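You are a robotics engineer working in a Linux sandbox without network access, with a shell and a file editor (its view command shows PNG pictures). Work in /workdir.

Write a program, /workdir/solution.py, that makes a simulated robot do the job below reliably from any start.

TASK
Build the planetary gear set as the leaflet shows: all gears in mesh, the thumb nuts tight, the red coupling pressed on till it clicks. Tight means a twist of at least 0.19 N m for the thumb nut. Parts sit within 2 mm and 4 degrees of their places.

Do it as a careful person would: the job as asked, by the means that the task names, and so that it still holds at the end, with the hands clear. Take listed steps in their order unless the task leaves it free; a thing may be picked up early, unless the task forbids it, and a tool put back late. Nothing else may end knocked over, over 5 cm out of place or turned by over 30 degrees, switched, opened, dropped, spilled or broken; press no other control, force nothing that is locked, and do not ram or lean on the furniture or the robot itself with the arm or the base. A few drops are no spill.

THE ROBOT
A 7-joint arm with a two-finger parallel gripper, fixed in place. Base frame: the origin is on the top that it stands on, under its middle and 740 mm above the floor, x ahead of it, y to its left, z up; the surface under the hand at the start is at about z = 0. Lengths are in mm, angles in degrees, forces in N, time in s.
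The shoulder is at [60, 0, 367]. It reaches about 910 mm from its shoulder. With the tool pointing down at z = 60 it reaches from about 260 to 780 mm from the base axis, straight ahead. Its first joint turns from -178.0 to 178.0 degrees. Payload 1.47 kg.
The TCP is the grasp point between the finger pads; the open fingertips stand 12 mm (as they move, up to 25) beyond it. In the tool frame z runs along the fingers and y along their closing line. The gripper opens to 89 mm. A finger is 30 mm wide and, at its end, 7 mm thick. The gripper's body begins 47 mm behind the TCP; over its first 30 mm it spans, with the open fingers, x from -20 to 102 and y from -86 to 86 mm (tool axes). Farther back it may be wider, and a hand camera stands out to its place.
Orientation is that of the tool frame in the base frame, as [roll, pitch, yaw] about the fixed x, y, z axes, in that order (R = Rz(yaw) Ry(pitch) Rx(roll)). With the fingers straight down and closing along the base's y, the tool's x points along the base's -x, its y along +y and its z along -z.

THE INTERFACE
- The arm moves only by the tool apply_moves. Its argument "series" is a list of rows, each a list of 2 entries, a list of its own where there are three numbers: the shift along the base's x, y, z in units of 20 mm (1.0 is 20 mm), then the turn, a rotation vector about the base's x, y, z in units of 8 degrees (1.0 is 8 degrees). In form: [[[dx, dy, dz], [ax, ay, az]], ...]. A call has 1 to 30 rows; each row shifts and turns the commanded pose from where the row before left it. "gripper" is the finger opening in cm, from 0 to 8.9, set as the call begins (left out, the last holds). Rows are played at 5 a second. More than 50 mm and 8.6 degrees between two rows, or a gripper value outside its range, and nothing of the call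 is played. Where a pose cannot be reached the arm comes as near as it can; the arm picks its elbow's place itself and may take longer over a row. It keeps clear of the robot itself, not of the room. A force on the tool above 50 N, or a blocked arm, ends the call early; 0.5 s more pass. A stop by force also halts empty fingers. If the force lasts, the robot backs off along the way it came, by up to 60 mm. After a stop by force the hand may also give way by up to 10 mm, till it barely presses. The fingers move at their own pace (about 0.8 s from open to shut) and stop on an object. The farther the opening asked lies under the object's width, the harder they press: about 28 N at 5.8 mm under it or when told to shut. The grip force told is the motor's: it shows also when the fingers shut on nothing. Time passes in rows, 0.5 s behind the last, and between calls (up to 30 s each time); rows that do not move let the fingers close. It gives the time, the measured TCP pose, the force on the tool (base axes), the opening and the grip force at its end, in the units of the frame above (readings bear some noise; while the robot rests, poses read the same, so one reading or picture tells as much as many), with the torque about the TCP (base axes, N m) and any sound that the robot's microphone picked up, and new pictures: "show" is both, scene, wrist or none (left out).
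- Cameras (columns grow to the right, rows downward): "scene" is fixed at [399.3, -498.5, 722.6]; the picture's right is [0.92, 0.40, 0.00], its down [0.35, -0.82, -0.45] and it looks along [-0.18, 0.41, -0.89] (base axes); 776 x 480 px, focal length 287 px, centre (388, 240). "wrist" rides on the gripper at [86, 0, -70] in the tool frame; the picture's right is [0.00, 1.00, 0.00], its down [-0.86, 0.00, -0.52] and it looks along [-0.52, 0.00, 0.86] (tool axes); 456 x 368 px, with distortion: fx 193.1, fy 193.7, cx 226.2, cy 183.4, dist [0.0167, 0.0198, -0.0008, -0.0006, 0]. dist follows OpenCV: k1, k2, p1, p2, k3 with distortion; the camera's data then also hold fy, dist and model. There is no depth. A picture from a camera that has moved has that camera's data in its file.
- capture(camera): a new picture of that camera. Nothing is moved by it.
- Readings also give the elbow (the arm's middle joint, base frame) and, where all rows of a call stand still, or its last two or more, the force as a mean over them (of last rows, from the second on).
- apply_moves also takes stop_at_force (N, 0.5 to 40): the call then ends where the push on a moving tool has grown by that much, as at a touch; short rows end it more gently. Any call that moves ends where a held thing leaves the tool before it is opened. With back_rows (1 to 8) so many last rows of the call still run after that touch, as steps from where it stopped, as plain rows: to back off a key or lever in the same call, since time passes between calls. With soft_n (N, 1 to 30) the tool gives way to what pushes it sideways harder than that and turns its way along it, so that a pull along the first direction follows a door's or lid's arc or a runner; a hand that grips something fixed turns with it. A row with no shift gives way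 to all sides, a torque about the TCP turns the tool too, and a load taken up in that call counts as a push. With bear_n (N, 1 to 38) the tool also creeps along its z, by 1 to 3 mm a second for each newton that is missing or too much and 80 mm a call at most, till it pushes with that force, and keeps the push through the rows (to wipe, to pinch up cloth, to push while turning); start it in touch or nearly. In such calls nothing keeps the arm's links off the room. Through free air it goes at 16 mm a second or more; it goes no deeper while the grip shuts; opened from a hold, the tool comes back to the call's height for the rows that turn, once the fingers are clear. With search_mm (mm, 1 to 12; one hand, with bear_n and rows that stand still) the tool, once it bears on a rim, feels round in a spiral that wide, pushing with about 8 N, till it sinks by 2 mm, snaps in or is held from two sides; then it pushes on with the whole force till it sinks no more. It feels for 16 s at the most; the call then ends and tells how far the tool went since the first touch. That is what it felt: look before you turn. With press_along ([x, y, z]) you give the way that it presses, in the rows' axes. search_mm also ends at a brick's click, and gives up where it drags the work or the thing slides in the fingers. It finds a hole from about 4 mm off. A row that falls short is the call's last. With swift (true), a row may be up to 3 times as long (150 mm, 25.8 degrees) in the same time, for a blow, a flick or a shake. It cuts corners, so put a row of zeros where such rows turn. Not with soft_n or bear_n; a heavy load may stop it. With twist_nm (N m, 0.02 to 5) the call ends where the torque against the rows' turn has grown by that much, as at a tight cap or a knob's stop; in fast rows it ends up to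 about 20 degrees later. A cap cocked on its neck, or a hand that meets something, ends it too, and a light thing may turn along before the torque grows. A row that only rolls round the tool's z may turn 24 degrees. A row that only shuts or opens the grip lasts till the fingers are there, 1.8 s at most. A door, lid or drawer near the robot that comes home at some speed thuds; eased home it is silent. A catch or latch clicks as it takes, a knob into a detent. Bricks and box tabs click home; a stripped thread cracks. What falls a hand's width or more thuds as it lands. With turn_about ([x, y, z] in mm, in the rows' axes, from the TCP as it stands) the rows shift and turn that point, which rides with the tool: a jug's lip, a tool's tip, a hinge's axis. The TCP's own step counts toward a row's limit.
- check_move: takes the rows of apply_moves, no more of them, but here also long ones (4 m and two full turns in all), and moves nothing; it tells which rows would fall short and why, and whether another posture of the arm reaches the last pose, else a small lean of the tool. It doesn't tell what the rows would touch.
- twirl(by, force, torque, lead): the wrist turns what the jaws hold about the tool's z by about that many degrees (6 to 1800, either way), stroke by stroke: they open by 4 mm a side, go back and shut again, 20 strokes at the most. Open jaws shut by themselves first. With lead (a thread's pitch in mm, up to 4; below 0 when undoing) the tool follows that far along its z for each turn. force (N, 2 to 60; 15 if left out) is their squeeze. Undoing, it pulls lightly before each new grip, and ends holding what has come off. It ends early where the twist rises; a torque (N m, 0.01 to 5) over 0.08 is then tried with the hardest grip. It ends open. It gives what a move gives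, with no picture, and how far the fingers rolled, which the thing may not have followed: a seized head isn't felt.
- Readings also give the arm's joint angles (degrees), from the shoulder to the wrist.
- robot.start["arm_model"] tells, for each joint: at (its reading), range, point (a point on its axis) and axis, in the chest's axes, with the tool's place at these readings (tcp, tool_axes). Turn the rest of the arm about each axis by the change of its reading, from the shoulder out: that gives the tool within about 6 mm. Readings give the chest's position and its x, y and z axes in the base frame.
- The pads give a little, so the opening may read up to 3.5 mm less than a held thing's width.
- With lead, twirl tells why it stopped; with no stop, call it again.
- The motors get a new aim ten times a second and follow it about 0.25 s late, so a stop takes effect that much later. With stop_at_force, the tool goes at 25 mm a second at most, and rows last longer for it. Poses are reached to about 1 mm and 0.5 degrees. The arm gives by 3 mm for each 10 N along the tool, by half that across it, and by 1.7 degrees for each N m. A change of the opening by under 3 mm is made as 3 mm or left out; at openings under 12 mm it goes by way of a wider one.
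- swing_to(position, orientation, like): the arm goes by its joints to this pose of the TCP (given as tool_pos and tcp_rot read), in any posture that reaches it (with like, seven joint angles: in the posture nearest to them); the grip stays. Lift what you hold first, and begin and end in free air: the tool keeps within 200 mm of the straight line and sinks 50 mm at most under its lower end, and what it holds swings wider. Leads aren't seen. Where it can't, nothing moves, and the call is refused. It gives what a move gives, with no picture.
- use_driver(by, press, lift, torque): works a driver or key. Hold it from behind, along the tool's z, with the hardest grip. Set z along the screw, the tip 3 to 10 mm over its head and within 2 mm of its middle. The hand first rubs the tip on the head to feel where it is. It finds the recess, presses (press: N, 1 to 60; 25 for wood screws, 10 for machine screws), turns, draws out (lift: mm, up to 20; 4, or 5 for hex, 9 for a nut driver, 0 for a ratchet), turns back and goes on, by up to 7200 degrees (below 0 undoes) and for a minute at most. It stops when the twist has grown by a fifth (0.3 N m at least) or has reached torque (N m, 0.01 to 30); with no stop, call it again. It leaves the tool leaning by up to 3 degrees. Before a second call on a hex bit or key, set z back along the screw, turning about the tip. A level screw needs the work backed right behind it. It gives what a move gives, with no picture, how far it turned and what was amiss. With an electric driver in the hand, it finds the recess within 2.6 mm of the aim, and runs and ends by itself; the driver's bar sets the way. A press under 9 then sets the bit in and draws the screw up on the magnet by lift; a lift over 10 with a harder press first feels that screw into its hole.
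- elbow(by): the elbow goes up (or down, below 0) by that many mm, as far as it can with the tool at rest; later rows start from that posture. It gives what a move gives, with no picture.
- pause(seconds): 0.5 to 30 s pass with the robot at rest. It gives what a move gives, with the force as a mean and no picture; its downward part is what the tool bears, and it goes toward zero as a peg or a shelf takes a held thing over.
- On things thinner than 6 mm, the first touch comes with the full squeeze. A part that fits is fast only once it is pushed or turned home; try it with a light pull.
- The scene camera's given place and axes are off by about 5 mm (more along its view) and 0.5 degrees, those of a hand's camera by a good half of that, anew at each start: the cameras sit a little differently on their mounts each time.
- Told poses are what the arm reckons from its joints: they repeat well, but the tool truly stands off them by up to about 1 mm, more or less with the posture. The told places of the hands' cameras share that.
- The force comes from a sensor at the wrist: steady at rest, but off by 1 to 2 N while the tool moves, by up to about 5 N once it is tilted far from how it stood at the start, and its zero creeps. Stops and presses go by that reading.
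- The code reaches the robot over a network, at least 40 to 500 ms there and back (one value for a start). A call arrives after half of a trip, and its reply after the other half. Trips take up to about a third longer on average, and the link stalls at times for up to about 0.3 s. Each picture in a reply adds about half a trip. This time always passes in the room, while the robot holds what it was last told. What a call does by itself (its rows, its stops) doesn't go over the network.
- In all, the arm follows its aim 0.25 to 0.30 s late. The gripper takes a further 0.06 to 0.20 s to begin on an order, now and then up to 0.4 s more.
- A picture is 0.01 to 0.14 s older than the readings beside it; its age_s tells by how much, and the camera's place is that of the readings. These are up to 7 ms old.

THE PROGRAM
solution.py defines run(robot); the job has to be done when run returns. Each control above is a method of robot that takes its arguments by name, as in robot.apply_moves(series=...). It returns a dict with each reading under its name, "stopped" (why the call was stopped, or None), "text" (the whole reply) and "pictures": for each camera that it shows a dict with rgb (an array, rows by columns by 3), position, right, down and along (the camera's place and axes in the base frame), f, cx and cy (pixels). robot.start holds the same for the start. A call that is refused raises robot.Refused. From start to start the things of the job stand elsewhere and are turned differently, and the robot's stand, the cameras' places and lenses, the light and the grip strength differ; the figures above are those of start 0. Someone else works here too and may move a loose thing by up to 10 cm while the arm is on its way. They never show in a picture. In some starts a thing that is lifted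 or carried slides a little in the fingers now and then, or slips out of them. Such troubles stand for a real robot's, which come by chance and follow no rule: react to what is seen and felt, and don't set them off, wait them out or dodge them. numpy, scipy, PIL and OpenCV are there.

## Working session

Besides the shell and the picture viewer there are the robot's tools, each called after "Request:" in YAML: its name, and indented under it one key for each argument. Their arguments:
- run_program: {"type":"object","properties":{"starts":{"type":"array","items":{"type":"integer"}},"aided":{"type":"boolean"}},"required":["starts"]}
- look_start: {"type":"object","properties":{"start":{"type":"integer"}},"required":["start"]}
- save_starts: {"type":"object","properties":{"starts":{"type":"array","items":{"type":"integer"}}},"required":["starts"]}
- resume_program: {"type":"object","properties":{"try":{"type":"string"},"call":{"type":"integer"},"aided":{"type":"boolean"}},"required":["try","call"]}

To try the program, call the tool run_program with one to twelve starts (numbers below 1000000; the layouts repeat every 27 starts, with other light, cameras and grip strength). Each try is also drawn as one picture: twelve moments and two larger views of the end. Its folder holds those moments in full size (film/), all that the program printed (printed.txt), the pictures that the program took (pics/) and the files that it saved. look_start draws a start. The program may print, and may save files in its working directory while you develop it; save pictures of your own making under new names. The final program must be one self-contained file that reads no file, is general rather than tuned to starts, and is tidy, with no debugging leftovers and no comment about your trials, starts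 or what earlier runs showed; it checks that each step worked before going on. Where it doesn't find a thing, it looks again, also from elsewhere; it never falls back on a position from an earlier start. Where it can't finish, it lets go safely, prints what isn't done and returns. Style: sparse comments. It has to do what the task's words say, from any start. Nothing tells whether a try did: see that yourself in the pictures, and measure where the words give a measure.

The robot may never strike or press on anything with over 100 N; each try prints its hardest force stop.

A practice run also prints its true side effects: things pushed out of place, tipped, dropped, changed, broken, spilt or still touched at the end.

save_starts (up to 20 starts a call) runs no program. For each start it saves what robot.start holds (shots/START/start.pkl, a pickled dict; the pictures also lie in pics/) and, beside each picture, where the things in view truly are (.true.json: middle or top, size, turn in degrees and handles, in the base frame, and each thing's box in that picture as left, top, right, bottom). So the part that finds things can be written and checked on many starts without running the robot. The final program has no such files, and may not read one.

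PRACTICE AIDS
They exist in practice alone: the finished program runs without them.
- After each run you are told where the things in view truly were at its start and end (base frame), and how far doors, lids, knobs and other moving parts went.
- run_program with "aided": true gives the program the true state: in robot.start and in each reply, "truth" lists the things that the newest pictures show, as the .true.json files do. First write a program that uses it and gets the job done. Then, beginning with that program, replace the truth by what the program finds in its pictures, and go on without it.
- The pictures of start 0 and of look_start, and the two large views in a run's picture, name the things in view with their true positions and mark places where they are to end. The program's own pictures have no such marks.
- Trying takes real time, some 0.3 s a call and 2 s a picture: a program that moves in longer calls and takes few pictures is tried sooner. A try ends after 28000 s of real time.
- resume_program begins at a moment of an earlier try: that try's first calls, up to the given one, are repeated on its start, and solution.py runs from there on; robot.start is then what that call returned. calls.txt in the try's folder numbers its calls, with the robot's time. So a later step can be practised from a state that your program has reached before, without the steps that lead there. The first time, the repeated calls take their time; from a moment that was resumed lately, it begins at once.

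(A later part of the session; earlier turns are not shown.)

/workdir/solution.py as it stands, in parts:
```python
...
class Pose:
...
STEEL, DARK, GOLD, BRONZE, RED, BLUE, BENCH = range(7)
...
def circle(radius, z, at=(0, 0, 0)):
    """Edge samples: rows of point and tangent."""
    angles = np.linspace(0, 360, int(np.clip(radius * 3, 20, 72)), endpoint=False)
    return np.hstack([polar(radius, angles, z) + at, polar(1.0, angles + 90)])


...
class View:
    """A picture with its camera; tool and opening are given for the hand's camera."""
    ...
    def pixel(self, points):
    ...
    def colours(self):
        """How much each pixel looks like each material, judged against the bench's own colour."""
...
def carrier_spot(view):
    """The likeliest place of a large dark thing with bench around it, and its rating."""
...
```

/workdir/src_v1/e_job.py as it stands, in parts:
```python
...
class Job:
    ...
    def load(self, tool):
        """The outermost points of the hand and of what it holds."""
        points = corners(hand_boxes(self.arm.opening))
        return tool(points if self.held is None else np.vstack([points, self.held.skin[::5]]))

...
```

Request:
run_program:
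  starts: [74,76,67,68,64,70,78,56,61,63,79,55]
  aided: true

```text
start 74: the program ran to its end; ended at 4137 s after 1937 calls; force stops 0; side effects: none; picture: runs/020_start74/film.png
truly, at the start (base frame, mm): planet carrier middle [491.0, 42.0, 32.0], turned 178.0 degrees; ring gear middle [673.0, 6.0, 7.0], turned -110.0 degrees; planet pin middle [505.0, 165.0, 25.0], turned 132.0 degrees; planet gear middle [291.0, 124.0, 12.0], turned -15.0 degrees; planet pin middle [158.0, 19.0, 25.0], turned 26.0 degrees; planet gear middle [406.0, 222.0, 12.0], turned -114.0 degrees; planet pin middle [378.0, -85.0, 25.0], turned -18.0 degrees; planet gear middle [303.0, -103.0, 12.0], turned 29.0 degrees; bronze bush middle [320.0, 29.0, 7.0], turned -3.0 degrees; sun gear middle [248.0, 31.0, 35.0], turned -34.0 degrees; carrier cover middle [846.0, 52.0, 9.0], turned -180.0 degrees; thumb nut middle [436.0, -106.0, 12.0], turned -171.0 degrees; thumb nut middle [607.0, 138.0, 12.0], turned 147.0 degrees; thumb nut middle [245.0, 181.0, 12.0], turned 1.0 degrees; drive coupling middle [651.0, 193.0, 13.0], turned 30.0 degrees
truly, at the end (base frame, mm): planet carrier middle [491.0, 41.0, 32.0], turned 177.0 degrees; ring gear middle [491.0, 41.0, 29.0], turned -100.0 degrees; planet pin middle [489.0, 7.0, 30.0], turned 120.0 degrees; planet gear middle [291.0, 124.0, 12.0], turned -15.0 degrees; planet pin middle [130.0, 10.0, 9.0], turned 141.0 degrees; planet gear middle [406.0, 222.0, 12.0], turned -114.0 degrees; planet pin middle [521.0, 57.0, 30.0], turned -14.0 degrees; planet gear middle [303.0, -103.0, 12.0], turned 29.0 degrees; bronze bush middle [491.0, 41.0, 14.0], turned 18.0 degrees; sun gear middle [190.0, 30.0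, 14.0], turned -111.0 degrees; carrier cover middle [846.0, 52.0, 9.0], turned -180.0 degrees; thumb nut middle [436.0, -106.0, 12.0], turned -171.0 degrees; thumb nut middle [607.0, 138.0, 12.0], turned 147.0 degrees; thumb nut middle [245.0, 181.0, 12.0], turned 1.0 degrees; drive coupling middle [651.0, 193.0, 13.0], turned 30.0 degrees; leaflet middle [432.0, -283.0, 133.0], turned -174.0 degrees
pin: the pin cannot be reached
pin: the pin cannot be reached
pin: the pin cannot be reached
pin: the fingers missed the pin
pin: the pin is not where it was seen
pin: the pin is not where it was seen
pin: no pin was found
pin: no pin was found
pin: no pin was found
pin: no pin was found
pin: no pin was found
pin: no pin was found
Stopped: the pin could not be fitted. Not done: pin, planet, planet, planet, sun, cover, nut, nut, nut, coupling

start 76: the program ran to its end; ended at 1495 s after 730 calls; force stops 0; side effects: none; picture: runs/020_start76/film.png
truly, at the start (base frame, mm): planet carrier middle [548.0, -21.0, 32.0], turned -93.0 degrees; ring gear middle [740.0, 13.0, 7.0], turned 48.0 degrees; planet pin middle [314.0, 7.0, 25.0], turned 136.0 degrees; planet gear middle [370.0, -96.0, 12.0], turned 6.0 degrees; planet pin middle [546.0, -156.0, 25.0], turned -123.0 degrees; planet gear middle [472.0, -167.0, 12.0], turned 32.0 degrees; planet pin middle [245.0, -273.0, 9.0], turned 169.0 degrees; planet gear middle [283.0, -282.0, 12.0], turned 94.0 degrees; bronze bush middle [811.0, -160.0, 7.0], turned 146.0 degrees; sun gear middle [272.0, 75.0, 35.0], turned 79.0 degrees; carrier cover middle [722.0, -164.0, 9.0], turned 103.0 degrees; thumb nut middle [243.0, -120.0, 12.0], turned 74.0 degrees; thumb nut middle [366.0, 12.0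, 12.0], turned 95.0 degrees; thumb nut middle [442.0, -245.0, 12.0], turned 122.0 degrees; drive coupling middle [601.0, -168.0, 13.0], turned 137.0 degrees; leaflet middle [562.0, -423.0, 133.0], turned 180.0 degrees
truly, at the end (base frame, mm): planet carrier middle [547.0, -20.0, 32.0], turned -93.0 degrees; ring gear middle [548.0, -19.0, 29.0], turned 22.0 degrees; planet pin middle [532.0, 10.0, 30.0], turned 155.0 degrees; planet pin middle [581.0, -21.0, 30.0], turned -139.0 degrees; planet gear middle [581.0, -21.0, 34.0], turned 117.0 degrees; planet pin middle [529.0, -48.0, 30.0], turned -83.0 degrees; planet gear middle [532.0, 11.0, 34.0], turned 115.0 degrees; carrier cover middle [548.0, -20.0, 56.0], turned 148.0 degrees; thumb nut middle [511.0, -18.0, 65.0], turned -3.0 degrees; thumb nut middle [567.0, 10.0, 65.0], turned 133.0 degrees; thumb nut middle [564.0, -52.0, 65.0], turned 47.0 degrees; drive coupling middle [548.0, -20.0, 83.0], turned 148.0 degrees; leaflet middle [562.0, -423.0, 133.0], turned 180.0 degrees
nut: the nut is not where it was seen
The gear set is built.

start 67: the program ran to its end; ended at 1099 s after 661 calls; force stops 0; side effects: none; picture: runs/020_start67/film.png
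truly, at the start (base frame, mm): planet carrier middle [476.0, 94.0, 32.0], turned 11.0 degrees; ring gear middle [267.0, -89.0, 7.0], turned 95.0 degrees; planet pin middle [521.0, -38.0, 25.0], turned 74.0 degrees; planet gear middle [674.0, -35.0, 12.0], turned -61.0 degrees; planet pin middle [771.0, 286.0, 25.0], turned -138.0 degrees; planet gear middle [620.0, 61.0, 12.0], turned -44.0 degrees; planet pin middle [499.0, 222.0, 25.0], turned -175.0 degrees; planet gear middle [608.0, -111.0, 12.0], turned 17.0 degrees; bronze bush middle [281.0, 25.0, 7.0], turned 27.0 degrees; sun gear middle [816.0, 150.0, 40.0], turned 0.0 degrees; carrier cover middle [229.0, 197.0, 9.0], turned -80.0 degrees; thumb nut middle [714.0, 87.0, 12.0], turned 143.0 degrees; thumb nut middle [735.0, -70.0, 12.0], turned 112.0 degrees; thumb nut middle [611.0, -44.0, 12.0], turned -37.0 degrees; drive coupling middle [348.0, 102.0, 13.0], turned 43.0 degrees
truly, at the end (base frame, mm): planet carrier middle [473.0, 96.0, 32.0], turned 10.0 degrees; ring gear middle [473.0, 96.0, 29.0], turned 177.0 degrees; planet pin middle [467.0, 129.0, 30.0], turned 71.0 degrees; planet gear middle [506.0, 85.0, 34.0], turned 3.0 degrees; planet pin middle [505.0, 85.0, 30.0], turned 162.0 degrees; planet gear middle [448.0, 74.0, 34.0], turned -118.0 degrees; planet pin middle [448.0, 74.0, 30.0], turned 175.0 degrees; planet gear middle [468.0, 130.0, 34.0], turned 25.0 degrees; carrier cover middle [474.0, 96.0, 56.0], turned -110.0 degrees; thumb nut middle [439.0, 108.0, 65.0], turned 98.0 degrees; thumb nut middle [480.0, 61.0, 65.0], turned 160.0 degrees; thumb nut middle [501.0, 119.0, 65.0], turned -44.0 degrees; drive coupling middle [474.0, 96.0, 83.0], turned 20.0 degrees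; leaflet middle [525.0, 379.0, 133.0], turned -3.0 degrees
The gear set is built.

start 68: the program ran to its end; ended at 1150 s after 697 calls; force stops 0; side effects: none; picture: runs/020_start68/film.png
truly, at the start (base frame, mm): planet carrier middle [460.0, -26.0, 32.0], turned -84.0 degrees; ring gear middle [648.0, 13.0, 7.0], turned 98.0 degrees; planet pin middle [304.0, -253.0, 25.0], turned -94.0 degrees; planet gear middle [428.0, -153.0, 12.0], turned -12.0 degrees; planet pin middle [192.0, -259.0, 25.0], turned -10.0 degrees; planet gear middle [362.0, -186.0, 12.0], turned 89.0 degrees; planet pin middle [504.0, -183.0, 25.0], turned -56.0 degrees; planet gear middle [164.0, -104.0, 12.0], turned -72.0 degrees; bronze bush middle [346.0, -35.0, 7.0], turned 4.0 degrees; sun gear middle [295.0, -146.0, 35.0], turned -38.0 degrees; carrier cover middle [615.0, -189.0, 9.0], turned -156.0 degrees; thumb nut middle [225.0, -172.0, 12.0], turned -110.0 degrees; thumb nut middle [266.0, -51.0, 12.0], turned 147.0 degrees; thumb nut middle [210.0, 61.0, 12.0], turned 122.0 degrees; drive coupling middle [827.0, -76.0, 13.0], turned -168.0 degrees; leaflet middle [382.0, -411.0, 133.0], turned -177.0 degrees
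truly, at the end (base frame, mm): planet carrier middle [460.0, -25.0, 32.0], turned -84.0 degrees; ring gear middle [461.0, -25.0, 29.0], turned 123.0 degrees; planet pin middle [441.0, 2.0, 30.0], turned -110.0 degrees; planet gear middle [494.0, -21.0, 34.0], turned -98.0 degrees; planet pin middle [447.0, -56.0, 30.0], turned -31.0 degrees; planet gear middle [440.0, 3.0, 34.0], turned 117.0 degrees; planet pin middle [494.0, -21.0, 30.0], turned -75.0 degrees; planet gear middle [447.0, -56.0, 34.0], turned -98.0 degrees; carrier cover middle [461.0, -25.0, 56.0], turned 156.0 degrees; thumb nut middle [481.0, -54.0, 65.0], turned -88.0 degrees; thumb nut middle [475.0, 8.0, 65.0], turned -171.0 degrees; thumb nut middle [424.0, -29.0, 65.0], turned 90.0 degrees; drive coupling middle [461.0, -26.0, 83.0], turned -161.0 degrees; leaflet middle [382.0, -411.0, 133.0], turned -177.0 degrees
ring: the ring is not where it was seen
nut: the arm did not get through: out of reach
The gear set is built.

start 64: the program ran to its end; ended at 1953 s after 1206 calls; force stops 0; side effects: none; picture: runs/020_start64/film.png
truly, at the start (base frame, mm): planet carrier middle [418.0, 328.0, 32.0], turned 41.0 degrees; ring gear middle [300.0, 118.0, 7.0], turned 28.0 degrees; planet pin middle [459.0, 182.0, 25.0], turned 48.0 degrees; planet gear middle [248.0, 383.0, 12.0], turned 51.0 degrees; planet pin middle [721.0, 408.0, 25.0], turned 98.0 degrees; planet gear middle [583.0, 304.0, 12.0], turned 165.0 degrees; planet pin middle [312.0, 397.0, 25.0], turned -99.0 degrees; planet gear middle [575.0, 568.0, 12.0], turned 66.0 degrees; bronze bush middle [161.0, 33.0, 7.0], turned -23.0 degrees; sun gear middle [509.0, 450.0, 13.0], turned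 88.0 degrees; carrier cover middle [159.0, 244.0, 9.0], turned 120.0 degrees; thumb nut middle [578.0, 397.0, 12.0], turned -18.0 degrees; thumb nut middle [383.0, 546.0, 12.0], turned -99.0 degrees; thumb nut middle [664.0, 533.0, 12.0], turned 140.0 degrees; drive coupling middle [200.0, 346.0, 13.0], turned 163.0 degrees; leaflet middle [173.0, 535.0, 133.0], turned 42.0 degrees
truly, at the end (base frame, mm): planet carrier middle [418.0, 328.0, 32.0], turned 41.0 degrees; ring gear middle [417.0, 328.0, 29.0], turned 112.0 degrees; planet pin middle [395.0, 353.0, 30.0], turned 46.0 degrees; planet gear middle [395.0, 353.0, 34.0], turned 52.0 degrees; planet pin middle [450.0, 334.0, 30.0], turned 110.0 degrees; planet gear middle [406.0, 296.0, 34.0], turned 124.0 degrees; planet pin middle [406.0, 296.0, 30.0], turned -107.0 degrees; planet gear middle [450.0, 335.0, 34.0], turned 124.0 degrees; carrier cover middle [418.0, 328.0, 56.0], turned 41.0 degrees; thumb nut middle [382.0, 321.0, 65.0], turned -57.0 degrees; thumb nut middle [429.0, 362.0, 65.0], turned -48.0 degrees; thumb nut middle [441.0, 301.0, 65.0], turned 35.0 degrees; drive coupling middle [418.0, 328.0, 83.0], turned 170.0 degrees; leaflet middle [173.0, 535.0, 133.0], turned 42.0 degrees
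ring: the ring is not where it was seen
sun: the spot for the sun is not bare
sun: the arm did not get through: out of reach
sun: the arm did not get through: out of reach
sun: the sun is not where it was seen
The gear set is built.

start 70: the program ran to its end; ended at 15 s after 9 calls; force stops 4, the hardest at 84 N; side effects: none; picture: runs/020_start70/film.png
truly, at the start (base frame, mm): planet carrier middle [514.0, 101.0, 32.0], turned 89.0 degrees; ring gear middle [709.0, 133.0, 7.0], turned -177.0 degrees; planet pin middle [472.0, -47.0, 25.0], turned -132.0 degrees; planet gear middle [570.0, -25.0, 12.0], turned 19.0 degrees; planet pin middle [243.0, 134.0, 25.0], turned -166.0 degrees; planet gear middle [450.0, 221.0, 12.0], turned -158.0 degrees; planet pin middle [584.0, -100.0, 25.0], turned 2.0 degrees; planet gear middle [311.0, 198.0, 12.0], turned 33.0 degrees; bronze bush middle [591.0, 217.0, 7.0], turned 179.0 degrees; sun gear middle [203.0, -119.0, 35.0], turned 178.0 degrees; carrier cover middle [881.0, -18.0, 9.0], turned -89.0 degrees; thumb nut middle [629.0, 37.0, 12.0], turned -97.0 degrees; thumb nut middle [388.0, 49.0, 12.0], turned 107.0 degrees; thumb nut middle [438.0, -95.0, 12.0], turned -76.0 degrees; drive coupling middle [686.0, -5.0, 13.0], turned -50.0 degrees; leaflet middle [598.0, -267.0, 133.0], turned -168.0 degrees
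truly, at the end (base frame, mm): planet carrier middle [514.0, 101.0, 32.0], turned 89.0 degrees; ring gear middle [709.0, 133.0, 7.0], turned -177.0 degrees; planet pin middle [472.0, -47.0, 25.0], turned -132.0 degrees; planet gear middle [570.0, -25.0, 12.0], turned 19.0 degrees; planet pin middle [243.0, 134.0, 25.0], turned -166.0 degrees; planet gear middle [450.0, 221.0, 12.0], turned -158.0 degrees; planet pin middle [584.0, -100.0, 25.0], turned 2.0 degrees; planet gear middle [311.0, 198.0, 12.0], turned 33.0 degrees; bronze bush middle [591.0, 217.0, 7.0], turned 179.0 degrees; sun gear middle [203.0, -119.0, 35.0], turned 178.0 degrees; carrier cover middle [881.0, -18.0, 9.0], turned -89.0 degrees; thumb nut middle [629.0, 37.0, 12.0], turned -97.0 degrees; thumb nut middle [388.0, 49.0, 12.0], turned 107.0 degrees; thumb nut middle [438.0, -95.0, 12.0], turned -76.0 degrees; drive coupling middle [686.0, -5.0, 13.0], turned -50.0 degrees; grease tub middle [100.0, -330.0, 33.0], turned 180.0 degrees
Stopped: the arm did not get through: stopped in row 4: the force on the tool passed its limit at 62 N (the readings are from after the stop); the commanded pose is now the measured one. Not done: ring, bush, pin, pin, pin, planet, planet, planet, sun, cover, nut, nut, nut, coupling

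start 78: the program ran to its end; ended at 1144 s after 653 calls; force stops 0; side effects: none; picture: runs/020_start78/film.png
truly, at the start (base frame, mm): planet carrier middle [385.0, -360.0, 32.0], turned -138.0 degrees; ring gear middle [509.0, -473.0, 7.0], turned 132.0 degrees; planet pin middle [292.0, -423.0, 25.0], turned 107.0 degrees; planet gear middle [274.0, 36.0, 12.0], turned 112.0 degrees; planet pin middle [446.0, -196.0, 25.0], turned -142.0 degrees; planet gear middle [520.0, -272.0, 12.0], turned -81.0 degrees; planet pin middle [62.0, -228.0, 25.0], turned -158.0 degrees; planet gear middle [210.0, -214.0, 12.0], turned 150.0 degrees; bronze bush middle [440.0, -566.0, 7.0], turned 139.0 degrees; sun gear middle [311.0, -38.0, 35.0], turned 35.0 degrees; carrier cover middle [629.0, -606.0, 9.0], turned 153.0 degrees; thumb nut middle [234.0, -348.0, 12.0], turned -119.0 degrees; thumb nut middle [361.0, -219.0, 12.0], turned -75.0 degrees; thumb nut middle [291.0, -127.0, 12.0], turned 75.0 degrees; drive coupling middle [651.0, -433.0, 13.0], turned -113.0 degrees; leaflet middle [168.0, -549.0, 133.0], turned 124.0 degrees
truly, at the end (base frame, mm): planet carrier middle [382.0, -357.0, 32.0], turned -137.0 degrees; ring gear middle [382.0, -357.0, 29.0], turned 155.0 degrees; planet pin middle [392.0, -325.0, 30.0], turned 146.0 degrees; planet gear middle [349.0, -365.0, 34.0], turned 111.0 degrees; planet pin middle [405.0, -382.0, 30.0], turned -115.0 degrees; planet gear middle [405.0, -382.0, 34.0], turned 17.0 degrees; planet pin middle [350.0, -365.0, 30.0], turned -80.0 degrees; planet gear middle [392.0, -325.0, 34.0], turned -105.0 degrees; sun gear middle [382.0, -358.0, 47.0], turned 55.0 degrees; carrier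 cover middle [382.0, -358.0, 56.0], turned 103.0 degrees; thumb nut middle [372.0, -392.0, 65.0], turned -174.0 degrees; thumb nut middle [417.0, -349.0, 65.0], turned -58.0 degrees; thumb nut middle [358.0, -331.0, 65.0], turned 38.0 degrees; drive coupling middle [742.0, -620.0, 14.0], turned -59.0 degrees; leaflet middle [168.0, -549.0, 133.0], turned 124.0 degrees
ring: the ring slipped out of the fingers
coupling: the coupling slipped out of the fingers
1638, in <genexpr>
    if not any(self.hunt(old, spot) for spot in spots):
               ~~~~~~~~~^^^^^^^^^^^
  File "solution.py", line 1655, in hunt
    stray = Hunt(views, thing.kind, spot, known).best()
            ~~~~^^^^^^^^^^^^^^^^^^^^^^^^^^^^^^^^
  File "solution.py", line 732, in __init__
    self.outlines = np.array([spread(shape.outline(eye), 41) for eye in eyes]) - [*self.middle, 0, 0, 0]
                              ~~~~~~^^^^^^^^^^^^^^^^^^^^^^^^
  File "solution.py", line 78, in spread
    return rows[np.linspace(0, len(rows) - 1, count).astype(int)]
           ~~~~^^^^^^^^^^^^^^^^^^^^^^^^^^^^^^^^^^^^^^^^^^^^^^^^^^
IndexError: index 0 is out of bounds for axis 0 with size 0

start 56: the program ran to its end; ended at 1161 s after 701 calls; force stops 0; side effects: none; picture: runs/020_start56/film.png
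truly, at the start (base frame, mm): planet carrier middle [530.0, -41.0, 32.0], turned 167.0 degrees; ring gear middle [708.0, 37.0, 7.0], turned 90.0 degrees; planet pin middle [559.0, -179.0, 25.0], turned 32.0 degrees; planet gear middle [339.0, 23.0, 12.0], turned 143.0 degrees; planet pin middle [401.0, -88.0, 25.0], turned 90.0 degrees; planet gear middle [175.0, -10.0, 12.0], turned -10.0 degrees; planet pin middle [403.0, -219.0, 25.0], turned -79.0 degrees; planet gear middle [270.0, -213.0, 12.0], turned -58.0 degrees; bronze bush middle [699.0, -90.0, 7.0], turned 178.0 degrees; sun gear middle [184.0, -150.0, 40.0], turned 180.0 degrees; carrier cover middle [711.0, -257.0, 9.0], turned 103.0 degrees; thumb nut middle [434.0, -173.0, 12.0], turned 174.0 degrees; thumb nut middle [561.0, 104.0, 12.0], turned 135.0 degrees; thumb nut middle [396.0, -38.0, 12.0], turned 73.0 degrees; drive coupling middle [857.0, 17.0, 13.0], turned -138.0 degrees; leaflet middle [407.0, -372.0, 133.0], turned 178.0 degrees
truly, at the end (base frame, mm): planet carrier middle [526.0, -39.0, 32.0], turned 167.0 degrees; ring gear middle [526.0, -39.0, 29.0], turned 86.0 degrees; planet pin middle [502.0, -16.0, 30.0], turned 43.0 degrees; planet gear middle [559.0, -29.0, 34.0], turned 67.0 degrees; planet pin middle [558.0, -29.0, 30.0], turned 95.0 degrees; planet gear middle [502.0, -16.0, 34.0], turned 43.0 degrees; planet pin middle [518.0, -72.0, 30.0], turned -89.0 degrees; planet gear middle [518.0, -72.0, 34.0], turned -54.0 degrees; carrier cover middle [526.0, -39.0, 56.0], turned 167.0 degrees; thumb nut middle [492.0, -49.0, 65.0], turned 167.0 degrees; thumb nut middle [552.0, -63.0, 65.0], turned 87.0 degrees; thumb nut middle [534.0, -4.0, 65.0], turned 122.0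 degrees; drive coupling middle [526.0, -39.0, 83.0], turned -142.0 degrees; leaflet middle [407.0, -372.0, 133.0], turned 178.0 degrees
planet: the planet is not where it was seen
The gear set is built.

start 61: the program ran to its end; ended at 1348 s after 790 calls; force stops 0; side effects: none; picture: runs/020_start61/film.png
truly, at the start (base frame, mm): planet carrier middle [506.0, -35.0, 32.0], turned -153.0 degrees; ring gear middle [838.0, -6.0, 7.0], turned 174.0 degrees; planet pin middle [411.0, -185.0, 25.0], turned -65.0 degrees; planet gear middle [701.0, -94.0, 12.0], turned -77.0 degrees; planet pin middle [240.0, 127.0, 25.0], turned -177.0 degrees; planet gear middle [346.0, -209.0, 12.0], turned 174.0 degrees; planet pin middle [522.0, -193.0, 25.0], turned 60.0 degrees; planet gear middle [180.0, -73.0, 12.0], turned 130.0 degrees; bronze bush middle [679.0, -174.0, 7.0], turned 33.0 degrees; sun gear middle [375.0, -70.0, 35.0], turned 89.0 degrees; carrier cover middle [703.0, -336.0, 9.0], turned 12.0 degrees; thumb nut middle [213.0, -227.0, 12.0], turned 149.0 degrees; thumb nut middle [302.0, 87.0, 12.0], turned 84.0 degrees; thumb nut middle [362.0, 17.0, 12.0], turned 174.0 degrees; drive coupling middle [647.0, 22.0, 13.0], turned -150.0 degrees; leaflet middle [405.0, -384.0, 133.0], turned -177.0 degrees
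truly, at the end (base frame, mm): planet carrier middle [506.0, -35.0, 32.0], turned -153.0 degrees; ring gear middle [506.0, -36.0, 29.0], turned -82.0 degrees; planet pin middle [521.0, -65.0, 30.0], turned -52.0 degrees; planet gear middle [525.0, -7.0, 34.0], turned -92.0 degrees; planet pin middle [525.0, -7.0, 30.0], turned 73.0 degrees; planet gear middle [521.0, -65.0, 34.0], turned -164.0 degrees; planet pin middle [472.0, -33.0, 30.0], turned 89.0 degrees; planet gear middle [472.0, -33.0, 34.0], turned 54.0 degrees; carrier cover middle [506.0, -35.0, 56.0], turned 87.0 degrees; thumb nut middle [542.0, -37.0, 65.0], turned 157.0 degrees; thumb nut middle [490.0, -3.0, 65.0], turned -11.0 degrees; thumb nut middle [486.0, -65.0, 65.0], turned -155.0 degrees; drive coupling middle [506.0, -35.0, 83.0], turned -158.0 degrees; leaflet middle [405.0, -384.0, 133.0], turned -177.0 degrees
pin: the pin slipped out of the fingers
sun: the sun slipped out of the fingers
The gear set is built.

start 63: the program ran to its end; ended at 1253 s after 648 calls; force stops 0; side effects: none; picture: runs/020_start63/film.png
truly, at the start (base frame, mm): planet carrier middle [295.0, -440.0, 32.0], turned -50.0 degrees; ring gear middle [534.0, -527.0, 7.0], turned 153.0 degrees; planet pin middle [387.0, -310.0, 25.0], turned 110.0 degrees; planet gear middle [131.0, -228.0, 12.0], turned -2.0 degrees; planet pin middle [202.0, -549.0, 25.0], turned 132.0 degrees; planet gear middle [162.0, -382.0, 12.0], turned -33.0 degrees; planet pin middle [64.0, -195.0, 25.0], turned 169.0 degrees; planet gear middle [224.0, -189.0, 12.0], turned -97.0 degrees; bronze bush middle [439.0, -353.0, 7.0], turned -114.0 degrees; sun gear middle [211.0, -332.0, 35.0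], turned 180.0 degrees; carrier cover middle [403.0, -680.0, 9.0], turned -62.0 degrees; thumb nut middle [341.0, -244.0, 12.0], turned 42.0 degrees; thumb nut middle [154.0, -506.0, 12.0], turned 54.0 degrees; thumb nut middle [53.0, -413.0, 12.0], turned 69.0 degrees; drive coupling middle [361.0, -553.0, 13.0], turned -137.0 degrees
truly, at the end (base frame, mm): planet carrier middle [295.0, -440.0, 32.0], turned -49.0 degrees; ring gear middle [295.0, -439.0, 29.0], turned 117.0 degrees; planet pin middle [321.0, -417.0, 30.0], turned 117.0 degrees; planet gear middle [301.0, -473.0, 34.0], turned 62.0 degrees; planet pin middle [263.0, -429.0, 30.0], turned 155.0 degrees; planet gear middle [321.0, -417.0, 34.0], turned -11.0 degrees; planet pin middle [301.0, -473.0, 30.0], turned -180.0 degrees; planet gear middle [263.0, -429.0, 34.0], turned -154.0 degrees; carrier cover middle [295.0, -440.0, 56.0], turned -49.0 degrees; thumb nut middle [268.0, -463.0, 65.0], turned -46.0 degrees; thumb nut middle [288.0, -404.0, 65.0], turned 21.0 degrees; thumb nut middle [329.0, -452.0, 65.0], turned 131.0 degrees; drive coupling middle [295.0, -440.0, 83.0], turned -138.0 degrees; leaflet middle [20.0, -650.0, 133.0], turned 140.0 degrees
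planet: the planet is not where it was seen
The gear set is built.

start 79: the program ran to its end; ended at 1214 s after 642 calls; force stops 0; side effects: none; picture: runs/020_start79/film.png
truly, at the start (base frame, mm): planet carrier middle [503.0, 126.0, 32.0], turned 79.0 degrees; ring gear middle [708.0, 38.0, 7.0], turned 119.0 degrees; planet pin middle [483.0, -112.0, 25.0], turned 52.0 degrees; planet gear middle [264.0, 145.0, 12.0], turned -34.0 degrees; planet pin middle [544.0, -46.0, 25.0], turned 104.0 degrees; planet gear middle [253.0, -17.0, 12.0], turned 72.0 degrees; planet pin middle [398.0, -44.0, 25.0], turned 116.0 degrees; planet gear middle [399.0, -100.0, 12.0], turned 100.0 degrees; bronze bush middle [496.0, -54.0, 7.0], turned 11.0 degrees; sun gear middle [276.0, 56.0, 35.0], turned 109.0 degrees; carrier cover middle [846.0, -115.0, 9.0], turned 3.0 degrees; thumb nut middle [598.0, -160.0, 12.0], turned -13.0 degrees; thumb nut middle [257.0, -154.0, 12.0], turned 92.0 degrees; thumb nut middle [331.0, 44.0, 12.0], turned 8.0 degrees; drive coupling middle [853.0, -25.0, 13.0], turned 34.0 degrees
truly, at the end (base frame, mm): planet carrier middle [503.0, 126.0, 32.0], turned 79.0 degrees; ring gear middle [502.0, 127.0, 29.0], turned 136.0 degrees; planet pin middle [470.0, 132.0, 30.0], turned 55.0 degrees; planet gear middle [514.0, 94.0, 34.0], turned -42.0 degrees; planet pin middle [514.0, 94.0, 30.0], turned 103.0 degrees; planet gear middle [525.0, 152.0, 34.0], turned 54.0 degrees; planet pin middle [525.0, 152.0, 30.0], turned 118.0 degrees; planet gear middle [469.0, 132.0, 34.0], turned -162.0 degrees; carrier cover middle [503.0, 126.0, 56.0], turned 79.0 degrees; thumb nut middle [491.0, 160.0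, 65.0], turned -112.0 degrees; thumb nut middle [538.0, 119.0, 65.0], turned -177.0 degrees; thumb nut middle [479.0, 99.0, 65.0], turned 0.0 degrees; drive coupling middle [503.0, 127.0, 83.0], turned 52.0 degrees
The gear set is built.

start 55: the program ran to its end; ended at 1135 s after 639 calls; force stops 0; side effects: none; picture: runs/020_start55/film.png
truly, at the start (base frame, mm): planet carrier middle [540.0, 21.0, 32.0], turned -174.0 degrees; ring gear middle [242.0, -47.0, 7.0], turned -34.0 degrees; planet pin middle [386.0, 49.0, 25.0], turned -137.0 degrees; planet gear middle [783.0, 261.0, 12.0], turned 104.0 degrees; planet pin middle [403.0, 96.0, 25.0], turned -167.0 degrees; planet gear middle [684.0, -82.0, 12.0], turned 109.0 degrees; planet pin middle [837.0, 60.0, 25.0], turned -118.0 degrees; planet gear middle [662.0, 48.0, 12.0], turned 69.0 degrees; bronze bush middle [615.0, 217.0, 7.0], turned -31.0 degrees; sun gear middle [729.0, 36.0, 35.0], turned 77.0 degrees; carrier cover middle [315.0, 142.0, 9.0], turned -22.0 degrees; thumb nut middle [760.0, -86.0, 12.0], turned 16.0 degrees; thumb nut middle [709.0, 207.0, 12.0], turned 19.0 degrees; thumb nut middle [753.0, -21.0, 12.0], turned 93.0 degrees; drive coupling middle [163.0, 138.0, 13.0], turned -96.0 degrees
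truly, at the end (base frame, mm): planet carrier middle [536.0, 22.0, 32.0], turned -172.0 degrees; ring gear middle [536.0, 21.0, 29.0], turned 22.0 degrees; planet pin middle [563.0, 43.0, 30.0], turned -118.0 degrees; planet gear middle [505.0, 36.0, 34.0], turned 143.0 degrees; planet pin middle [542.0, -11.0, 30.0], turned 179.0 degrees; planet gear middle [563.0, 43.0, 34.0], turned 61.0 degrees; planet pin middle [505.0, 35.0, 30.0], turned -77.0 degrees; planet gear middle [542.0, -11.0, 34.0], turned 58.0 degrees; carrier cover middle [537.0, 22.0, 56.0], turned -52.0 degrees; thumb nut middle [532.0, 57.0, 65.0], turned -80.0 degrees; thumb nut middle [508.0, 0.0, 65.0], turned -31.0 degrees; thumb nut middle [570.0, 8.0, 65.0], turned 27.0 degrees; drive coupling middle [537.0, 23.0, 83.0], turned -123.0 degrees; leaflet middle [493.0, 371.0, 133.0], turned -2.0 degrees
The gear set is built.
```

```bash
cd /workdir && cat runs/020_start70/notes.txt; cat runs/020_start70/calls.txt | head -30; python3 - <<'E'
import pickle
l=pickle.load(open('runs/020_start70/log.pkl','rb'))
for m,k,d in l:
    print(m,{a:(b if a!='series' else len(b)) for a,b in k.items()},d.get('tool_pos'),d.get('tcp_rot'),d.get('joint angles'),d.get('elbow'),d.get('wrist_force'),d.get('stopped'))
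print([ (t['name'],t['centre']) for t in l[0][2]['truth']])
E
```

```text
2 t4   call swing_to {} [385.7 -54.3 399.2] | None | []
5 t9   call swing_to {} [ 256.1 -332.9  394.4] | the force on the tool passed its limit at 50 N (the readings are from after the stop); the commanded pose is now the measured one | []
6 t10   STOP [ 248.4 -342.5  382.6] [-0.2  0.5 -1.1] stopped in row 4: the force on the tool passed its limit at 84 N (the readings are from af
7 t12   STOP [ 243.3 -350.3  373.5] [-0.7 -0.1 -1.3] stopped in row 4: the force on the tool passed its limit at 77 N (the readings are from af
8 t14   STOP [ 237.3 -359.1  367.9] [-0.5  0.2 -2.2] stopped in row 4: the force on the tool passed its limit at 62 N (the readings are from af1 1.3 s apply_moves
2 4.1 s swing_to
3 5.1 s apply_moves
4 6.4 s apply_moves
5 9.0 s swing_to
6 10.5 s apply_moves
7 12.0 s apply_moves
8 13.5 s apply_moves
9 14.5 s apply_moves
start {} [459.1, -66.3, 279.2] [-180.0, 0.1, -179.8] [-98.2, -53.7, 73.5, 130.8, 52.3, 77.7, 129.6] [142.0, 217.8, 552.1] [0.0, 0.0, 0.0] None
apply_moves {'series': 3, 'gripper': 8.9} [458.8, -66.6, 380.3] [-179.9, 0.2, -179.8] [-97.6, -50.8, 62.5, 119.6, 43.5, 89.8, 132.7] [134.0, 204.0, 571.0] [-0.4, -0.3, -0.2] None
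swing_to {'position': [385.4955125040402, -54.36248856687306, 400.0], 'orientation': [-180.0, 0.0, -99.4776049588003], 'like': [-9.420949015256715, -29.225940222947646, 0.0, 132.22966923184794, -0.02463338535972772, 76.97301228632901, 90.00801435540734]} [385.7, -54.3, 399.2] [179.9, 0.0, -99.4] [-10.3, -29.1, 0.7, 132.2, 0.3, 77.0, 89.6] [-34.9, 18.1, 649.2] [-0.3, -0.1, -0.2] None
apply_moves {'series': 1, 'show': 'both'} [385.3, -54.3, 399.8] [179.9, 0.0, -99.5] [-10.5, -29.2, 0.8, 132.2, 0.4, 77.0, 89.7] [-35.0, 17.9, 648.0] [-0.2, -0.3, -0.2] None
apply_moves {'series': 1, 'show': 'wrist'} [385.3, -54.3, 399.7] [179.9, 0.0, -99.5] [-10.5, -29.2, 0.8, 132.2, 0.4, 77.0, 89.7] [-35.0, 17.9, 648.0] [-0.3, -0.2, -0.2] None
swing_to {'position': [-276.92063823353413, -408.8488023077785, 330.0], 'orientation': [179.99999999999997, 0.0, -129.4926125667112], 'like': [-129.45850843799795, 11.30416851032492, 0.0, 102.4771032860852, 0.006889320743684405, 66.18674350299116, -0.023489671365658698]} [256.1, -332.9, 394.4] [177.3, 6.2, -83.9] [-60.6, -12.2, 1.0, 117.6, 0.3, 81.4, 24.0] [55.9, 9.9, 664.7] [1.8, 5.3, 1.6] the force on the tool passed its limit at 50 N (the readings are from after the stop); the commanded pose is now the measured one
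apply_moves {'series': 18} [248.4, -342.5, 382.6] [175.0, -0.1, -81.0] [-59.6, -15.5, 1.1, 123.5, -4.6, 73.8, 23.7] [46.9, 23.9, 663.0] [-0.2, 0.5, -1.1] stopped in row 4: the force on the tool passed its limit at 84 N (the readings are from after the stop); the commanded pose is now the measured one
apply_moves {'series': 18} [243.3, -350.3, 373.5] [172.8, -5.2, -78.5] [-58.9, -17.8, 1.1, 128.2, -8.9, 67.6, 24.2] [40.1, 33.9, 661.9] [-0.7, -0.1, -1.3] stopped in row 4: the force on the tool passed its limit at 77 N (the readings are from after the stop); the commanded pose is now the measured one
apply_moves {'series': 17} [237.3, -359.1, 367.9] [170.1, -10.2, -75.8] [-58.9, -20.0, 1.6, 132.6, -13.8, 61.6, 25.2] [35.3, 43.8, 660.0] [-0.5, 0.2, -2.2] stopped in row 4: the force on the tool passed its limit at 62 N (the readings are from after the stop); the commanded pose is now the measured one
apply_moves {'series': 1} [237.6, -358.7, 367.0] [171.5, -8.5, -77.0] [-58.9, -19.0, 0.8, 131.3, -11.9, 62.9, 24.4] [37.0, 40.1, 661.1] [-0.5, 1.4, 0.2] None
[('planet carrier', [514.0, 101.0, 32.0]), ('ring gear', [709.0, 133.0, 7.0]), ('planet pin', [472.0, -47.0, 25.0]), ('planet gear', [570.0, -25.0, 12.0]), ('planet pin', [243.0, 134.0, 25.0]), ('planet gear', [450.0, 221.0, 12.0]), ('planet pin', [584.0, -100.0, 25.0]), ('planet gear', [311.0, 198.0, 12.0]), ('bronze bush', [591.0, 217.0, 7.0]), ('sun gear', [203.0, -119.0, 35.0]), ('carrier cover', [881.0, -18.0, 9.0]), ('thumb nut', [629.0, 37.0, 12.0]), ('thumb nut', [388.0, 49.0, 12.0]), ('thumb nut', [438.0, -95.0, 12.0]), ('drive coupling', [686.0, -5.0, 13.0]), ('leaflet', [598.0, -267.0, 133.0])]
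```

View /workdir/runs/020_start70/film.png

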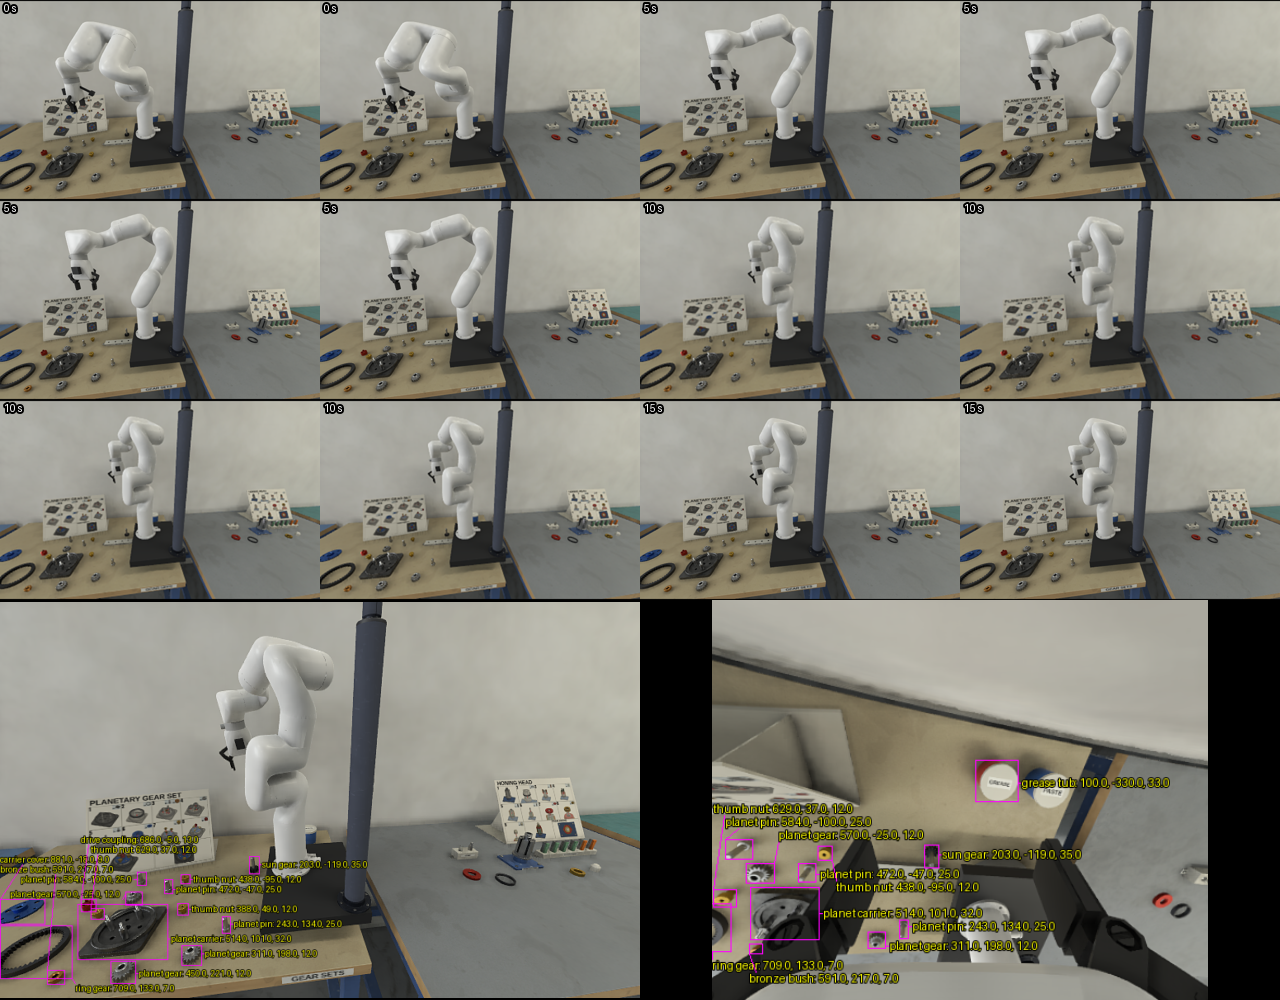

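```bash
cd /workdir && cat > dev/t16.py <<'E'
import pickle,sys
exec(open('solution.py').read().split('\nimport pickle, time')[0])
l=pickle.load(open('runs/020_start70/log.pkl','rb'))
ims=[]
for i in (0,3,4):
    m,k,d=l[i]
    pose=Pose(np.array(d['tool_pos']),Rotation.from_euler('xyz',d['tcp_rot'],degrees=True).as_matrix())
    for name,p in d['pictures'].items():
        p=dict(p,rgb=cv2.imdecode(p['rgb'],1))
        v=View(p) if name=='scene' else View(p,None,pose,d['opening'])
        s,spot=carrier_spot(v); print(i,name,s,spot)
        im=v.rgb.copy(); cv2.circle(im,tuple(int(x) for x in v.pixel(spot)),12,(255,0,0),2)
        b=np.dstack([v.colours[BENCH],v.colours[DARK],v.colours[DARK]*0])*255
        ims.append(cv2.resize(np.hstack([im,b.astype(np.uint8)]),(1100,340)))
cv2.imwrite('pics/t16.png',np.vstack(ims[:2]+ims[2:3]+ims[4:])[...,::-1])
E
python3 dev/t16.py
```

```text
0 scene 0.6250882744789124 [-304. -456.    0.]
0 wrist 0.40309810638427734 [512. 112.   0.]
3 scene 0.6206680536270142 [-296. -432.    0.]
3 wrist 0.5820514559745789 [512. 112.   0.]
4 wrist 0.5977465510368347 [504. 104.   0.]
```

View /workdir/pics/t16.png

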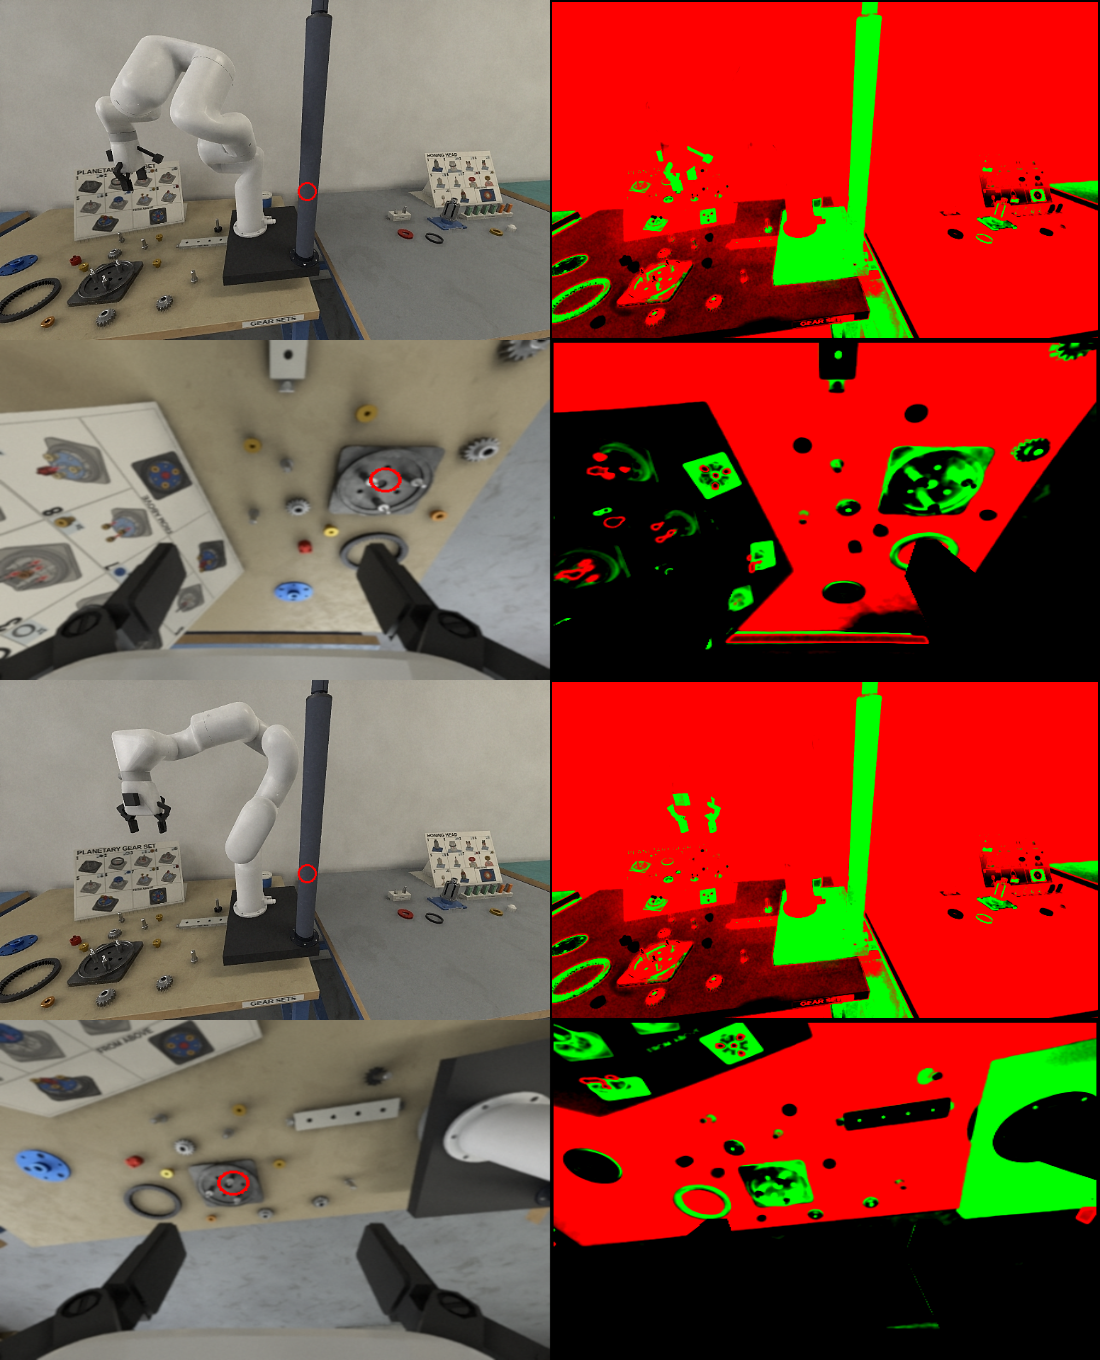

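Request:
save_starts:
  starts: [81,82,83,84,85,86,87,88,89,90,91,92,93,94,95,96,97,98,99,100]

```text
shots/81: start.pkl, pics/000_scene.true.json, pics/000_wrist.true.json
shots/82: start.pkl, pics/000_scene.true.json, pics/000_wrist.true.json
shots/83: start.pkl, pics/000_scene.true.json, pics/000_wrist.true.json
shots/84: start.pkl, pics/000_scene.true.json, pics/000_wrist.true.json
shots/85: start.pkl, pics/000_scene.true.json, pics/000_wrist.true.json
shots/86: start.pkl, pics/000_scene.true.json, pics/000_wrist.true.json
shots/87: start.pkl, pics/000_scene.true.json, pics/000_wrist.true.json
shots/88: start.pkl, pics/000_scene.true.json, pics/000_wrist.true.json
shots/89: start.pkl, pics/000_scene.true.json, pics/000_wrist.true.json
shots/90: start.pkl, pics/000_scene.true.json, pics/000_wrist.true.json
shots/91: start.pkl, pics/000_scene.true.json, pics/000_wrist.true.json
shots/92: start.pkl, pics/000_scene.true.json, pics/000_wrist.true.json
shots/93: start.pkl, pics/000_scene.true.json, pics/000_wrist.true.json
shots/94: start.pkl, pics/000_scene.true.json, pics/000_wrist.true.json
shots/95: start.pkl, pics/000_scene.true.json, pics/000_wrist.true.json
shots/96: start.pkl, pics/000_scene.true.json, pics/000_wrist.true.json
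shots/97: start.pkl, pics/000_scene.true.json, pics/000_wrist.true.json
shots/98: start.pkl, pics/000_scene.true.json, pics/000_wrist.true.json
shots/99: start.pkl, pics/000_scene.true.json, pics/000_wrist.true.json
shots/100: start.pkl, pics/000_scene.true.json, pics/000_wrist.true.json
```

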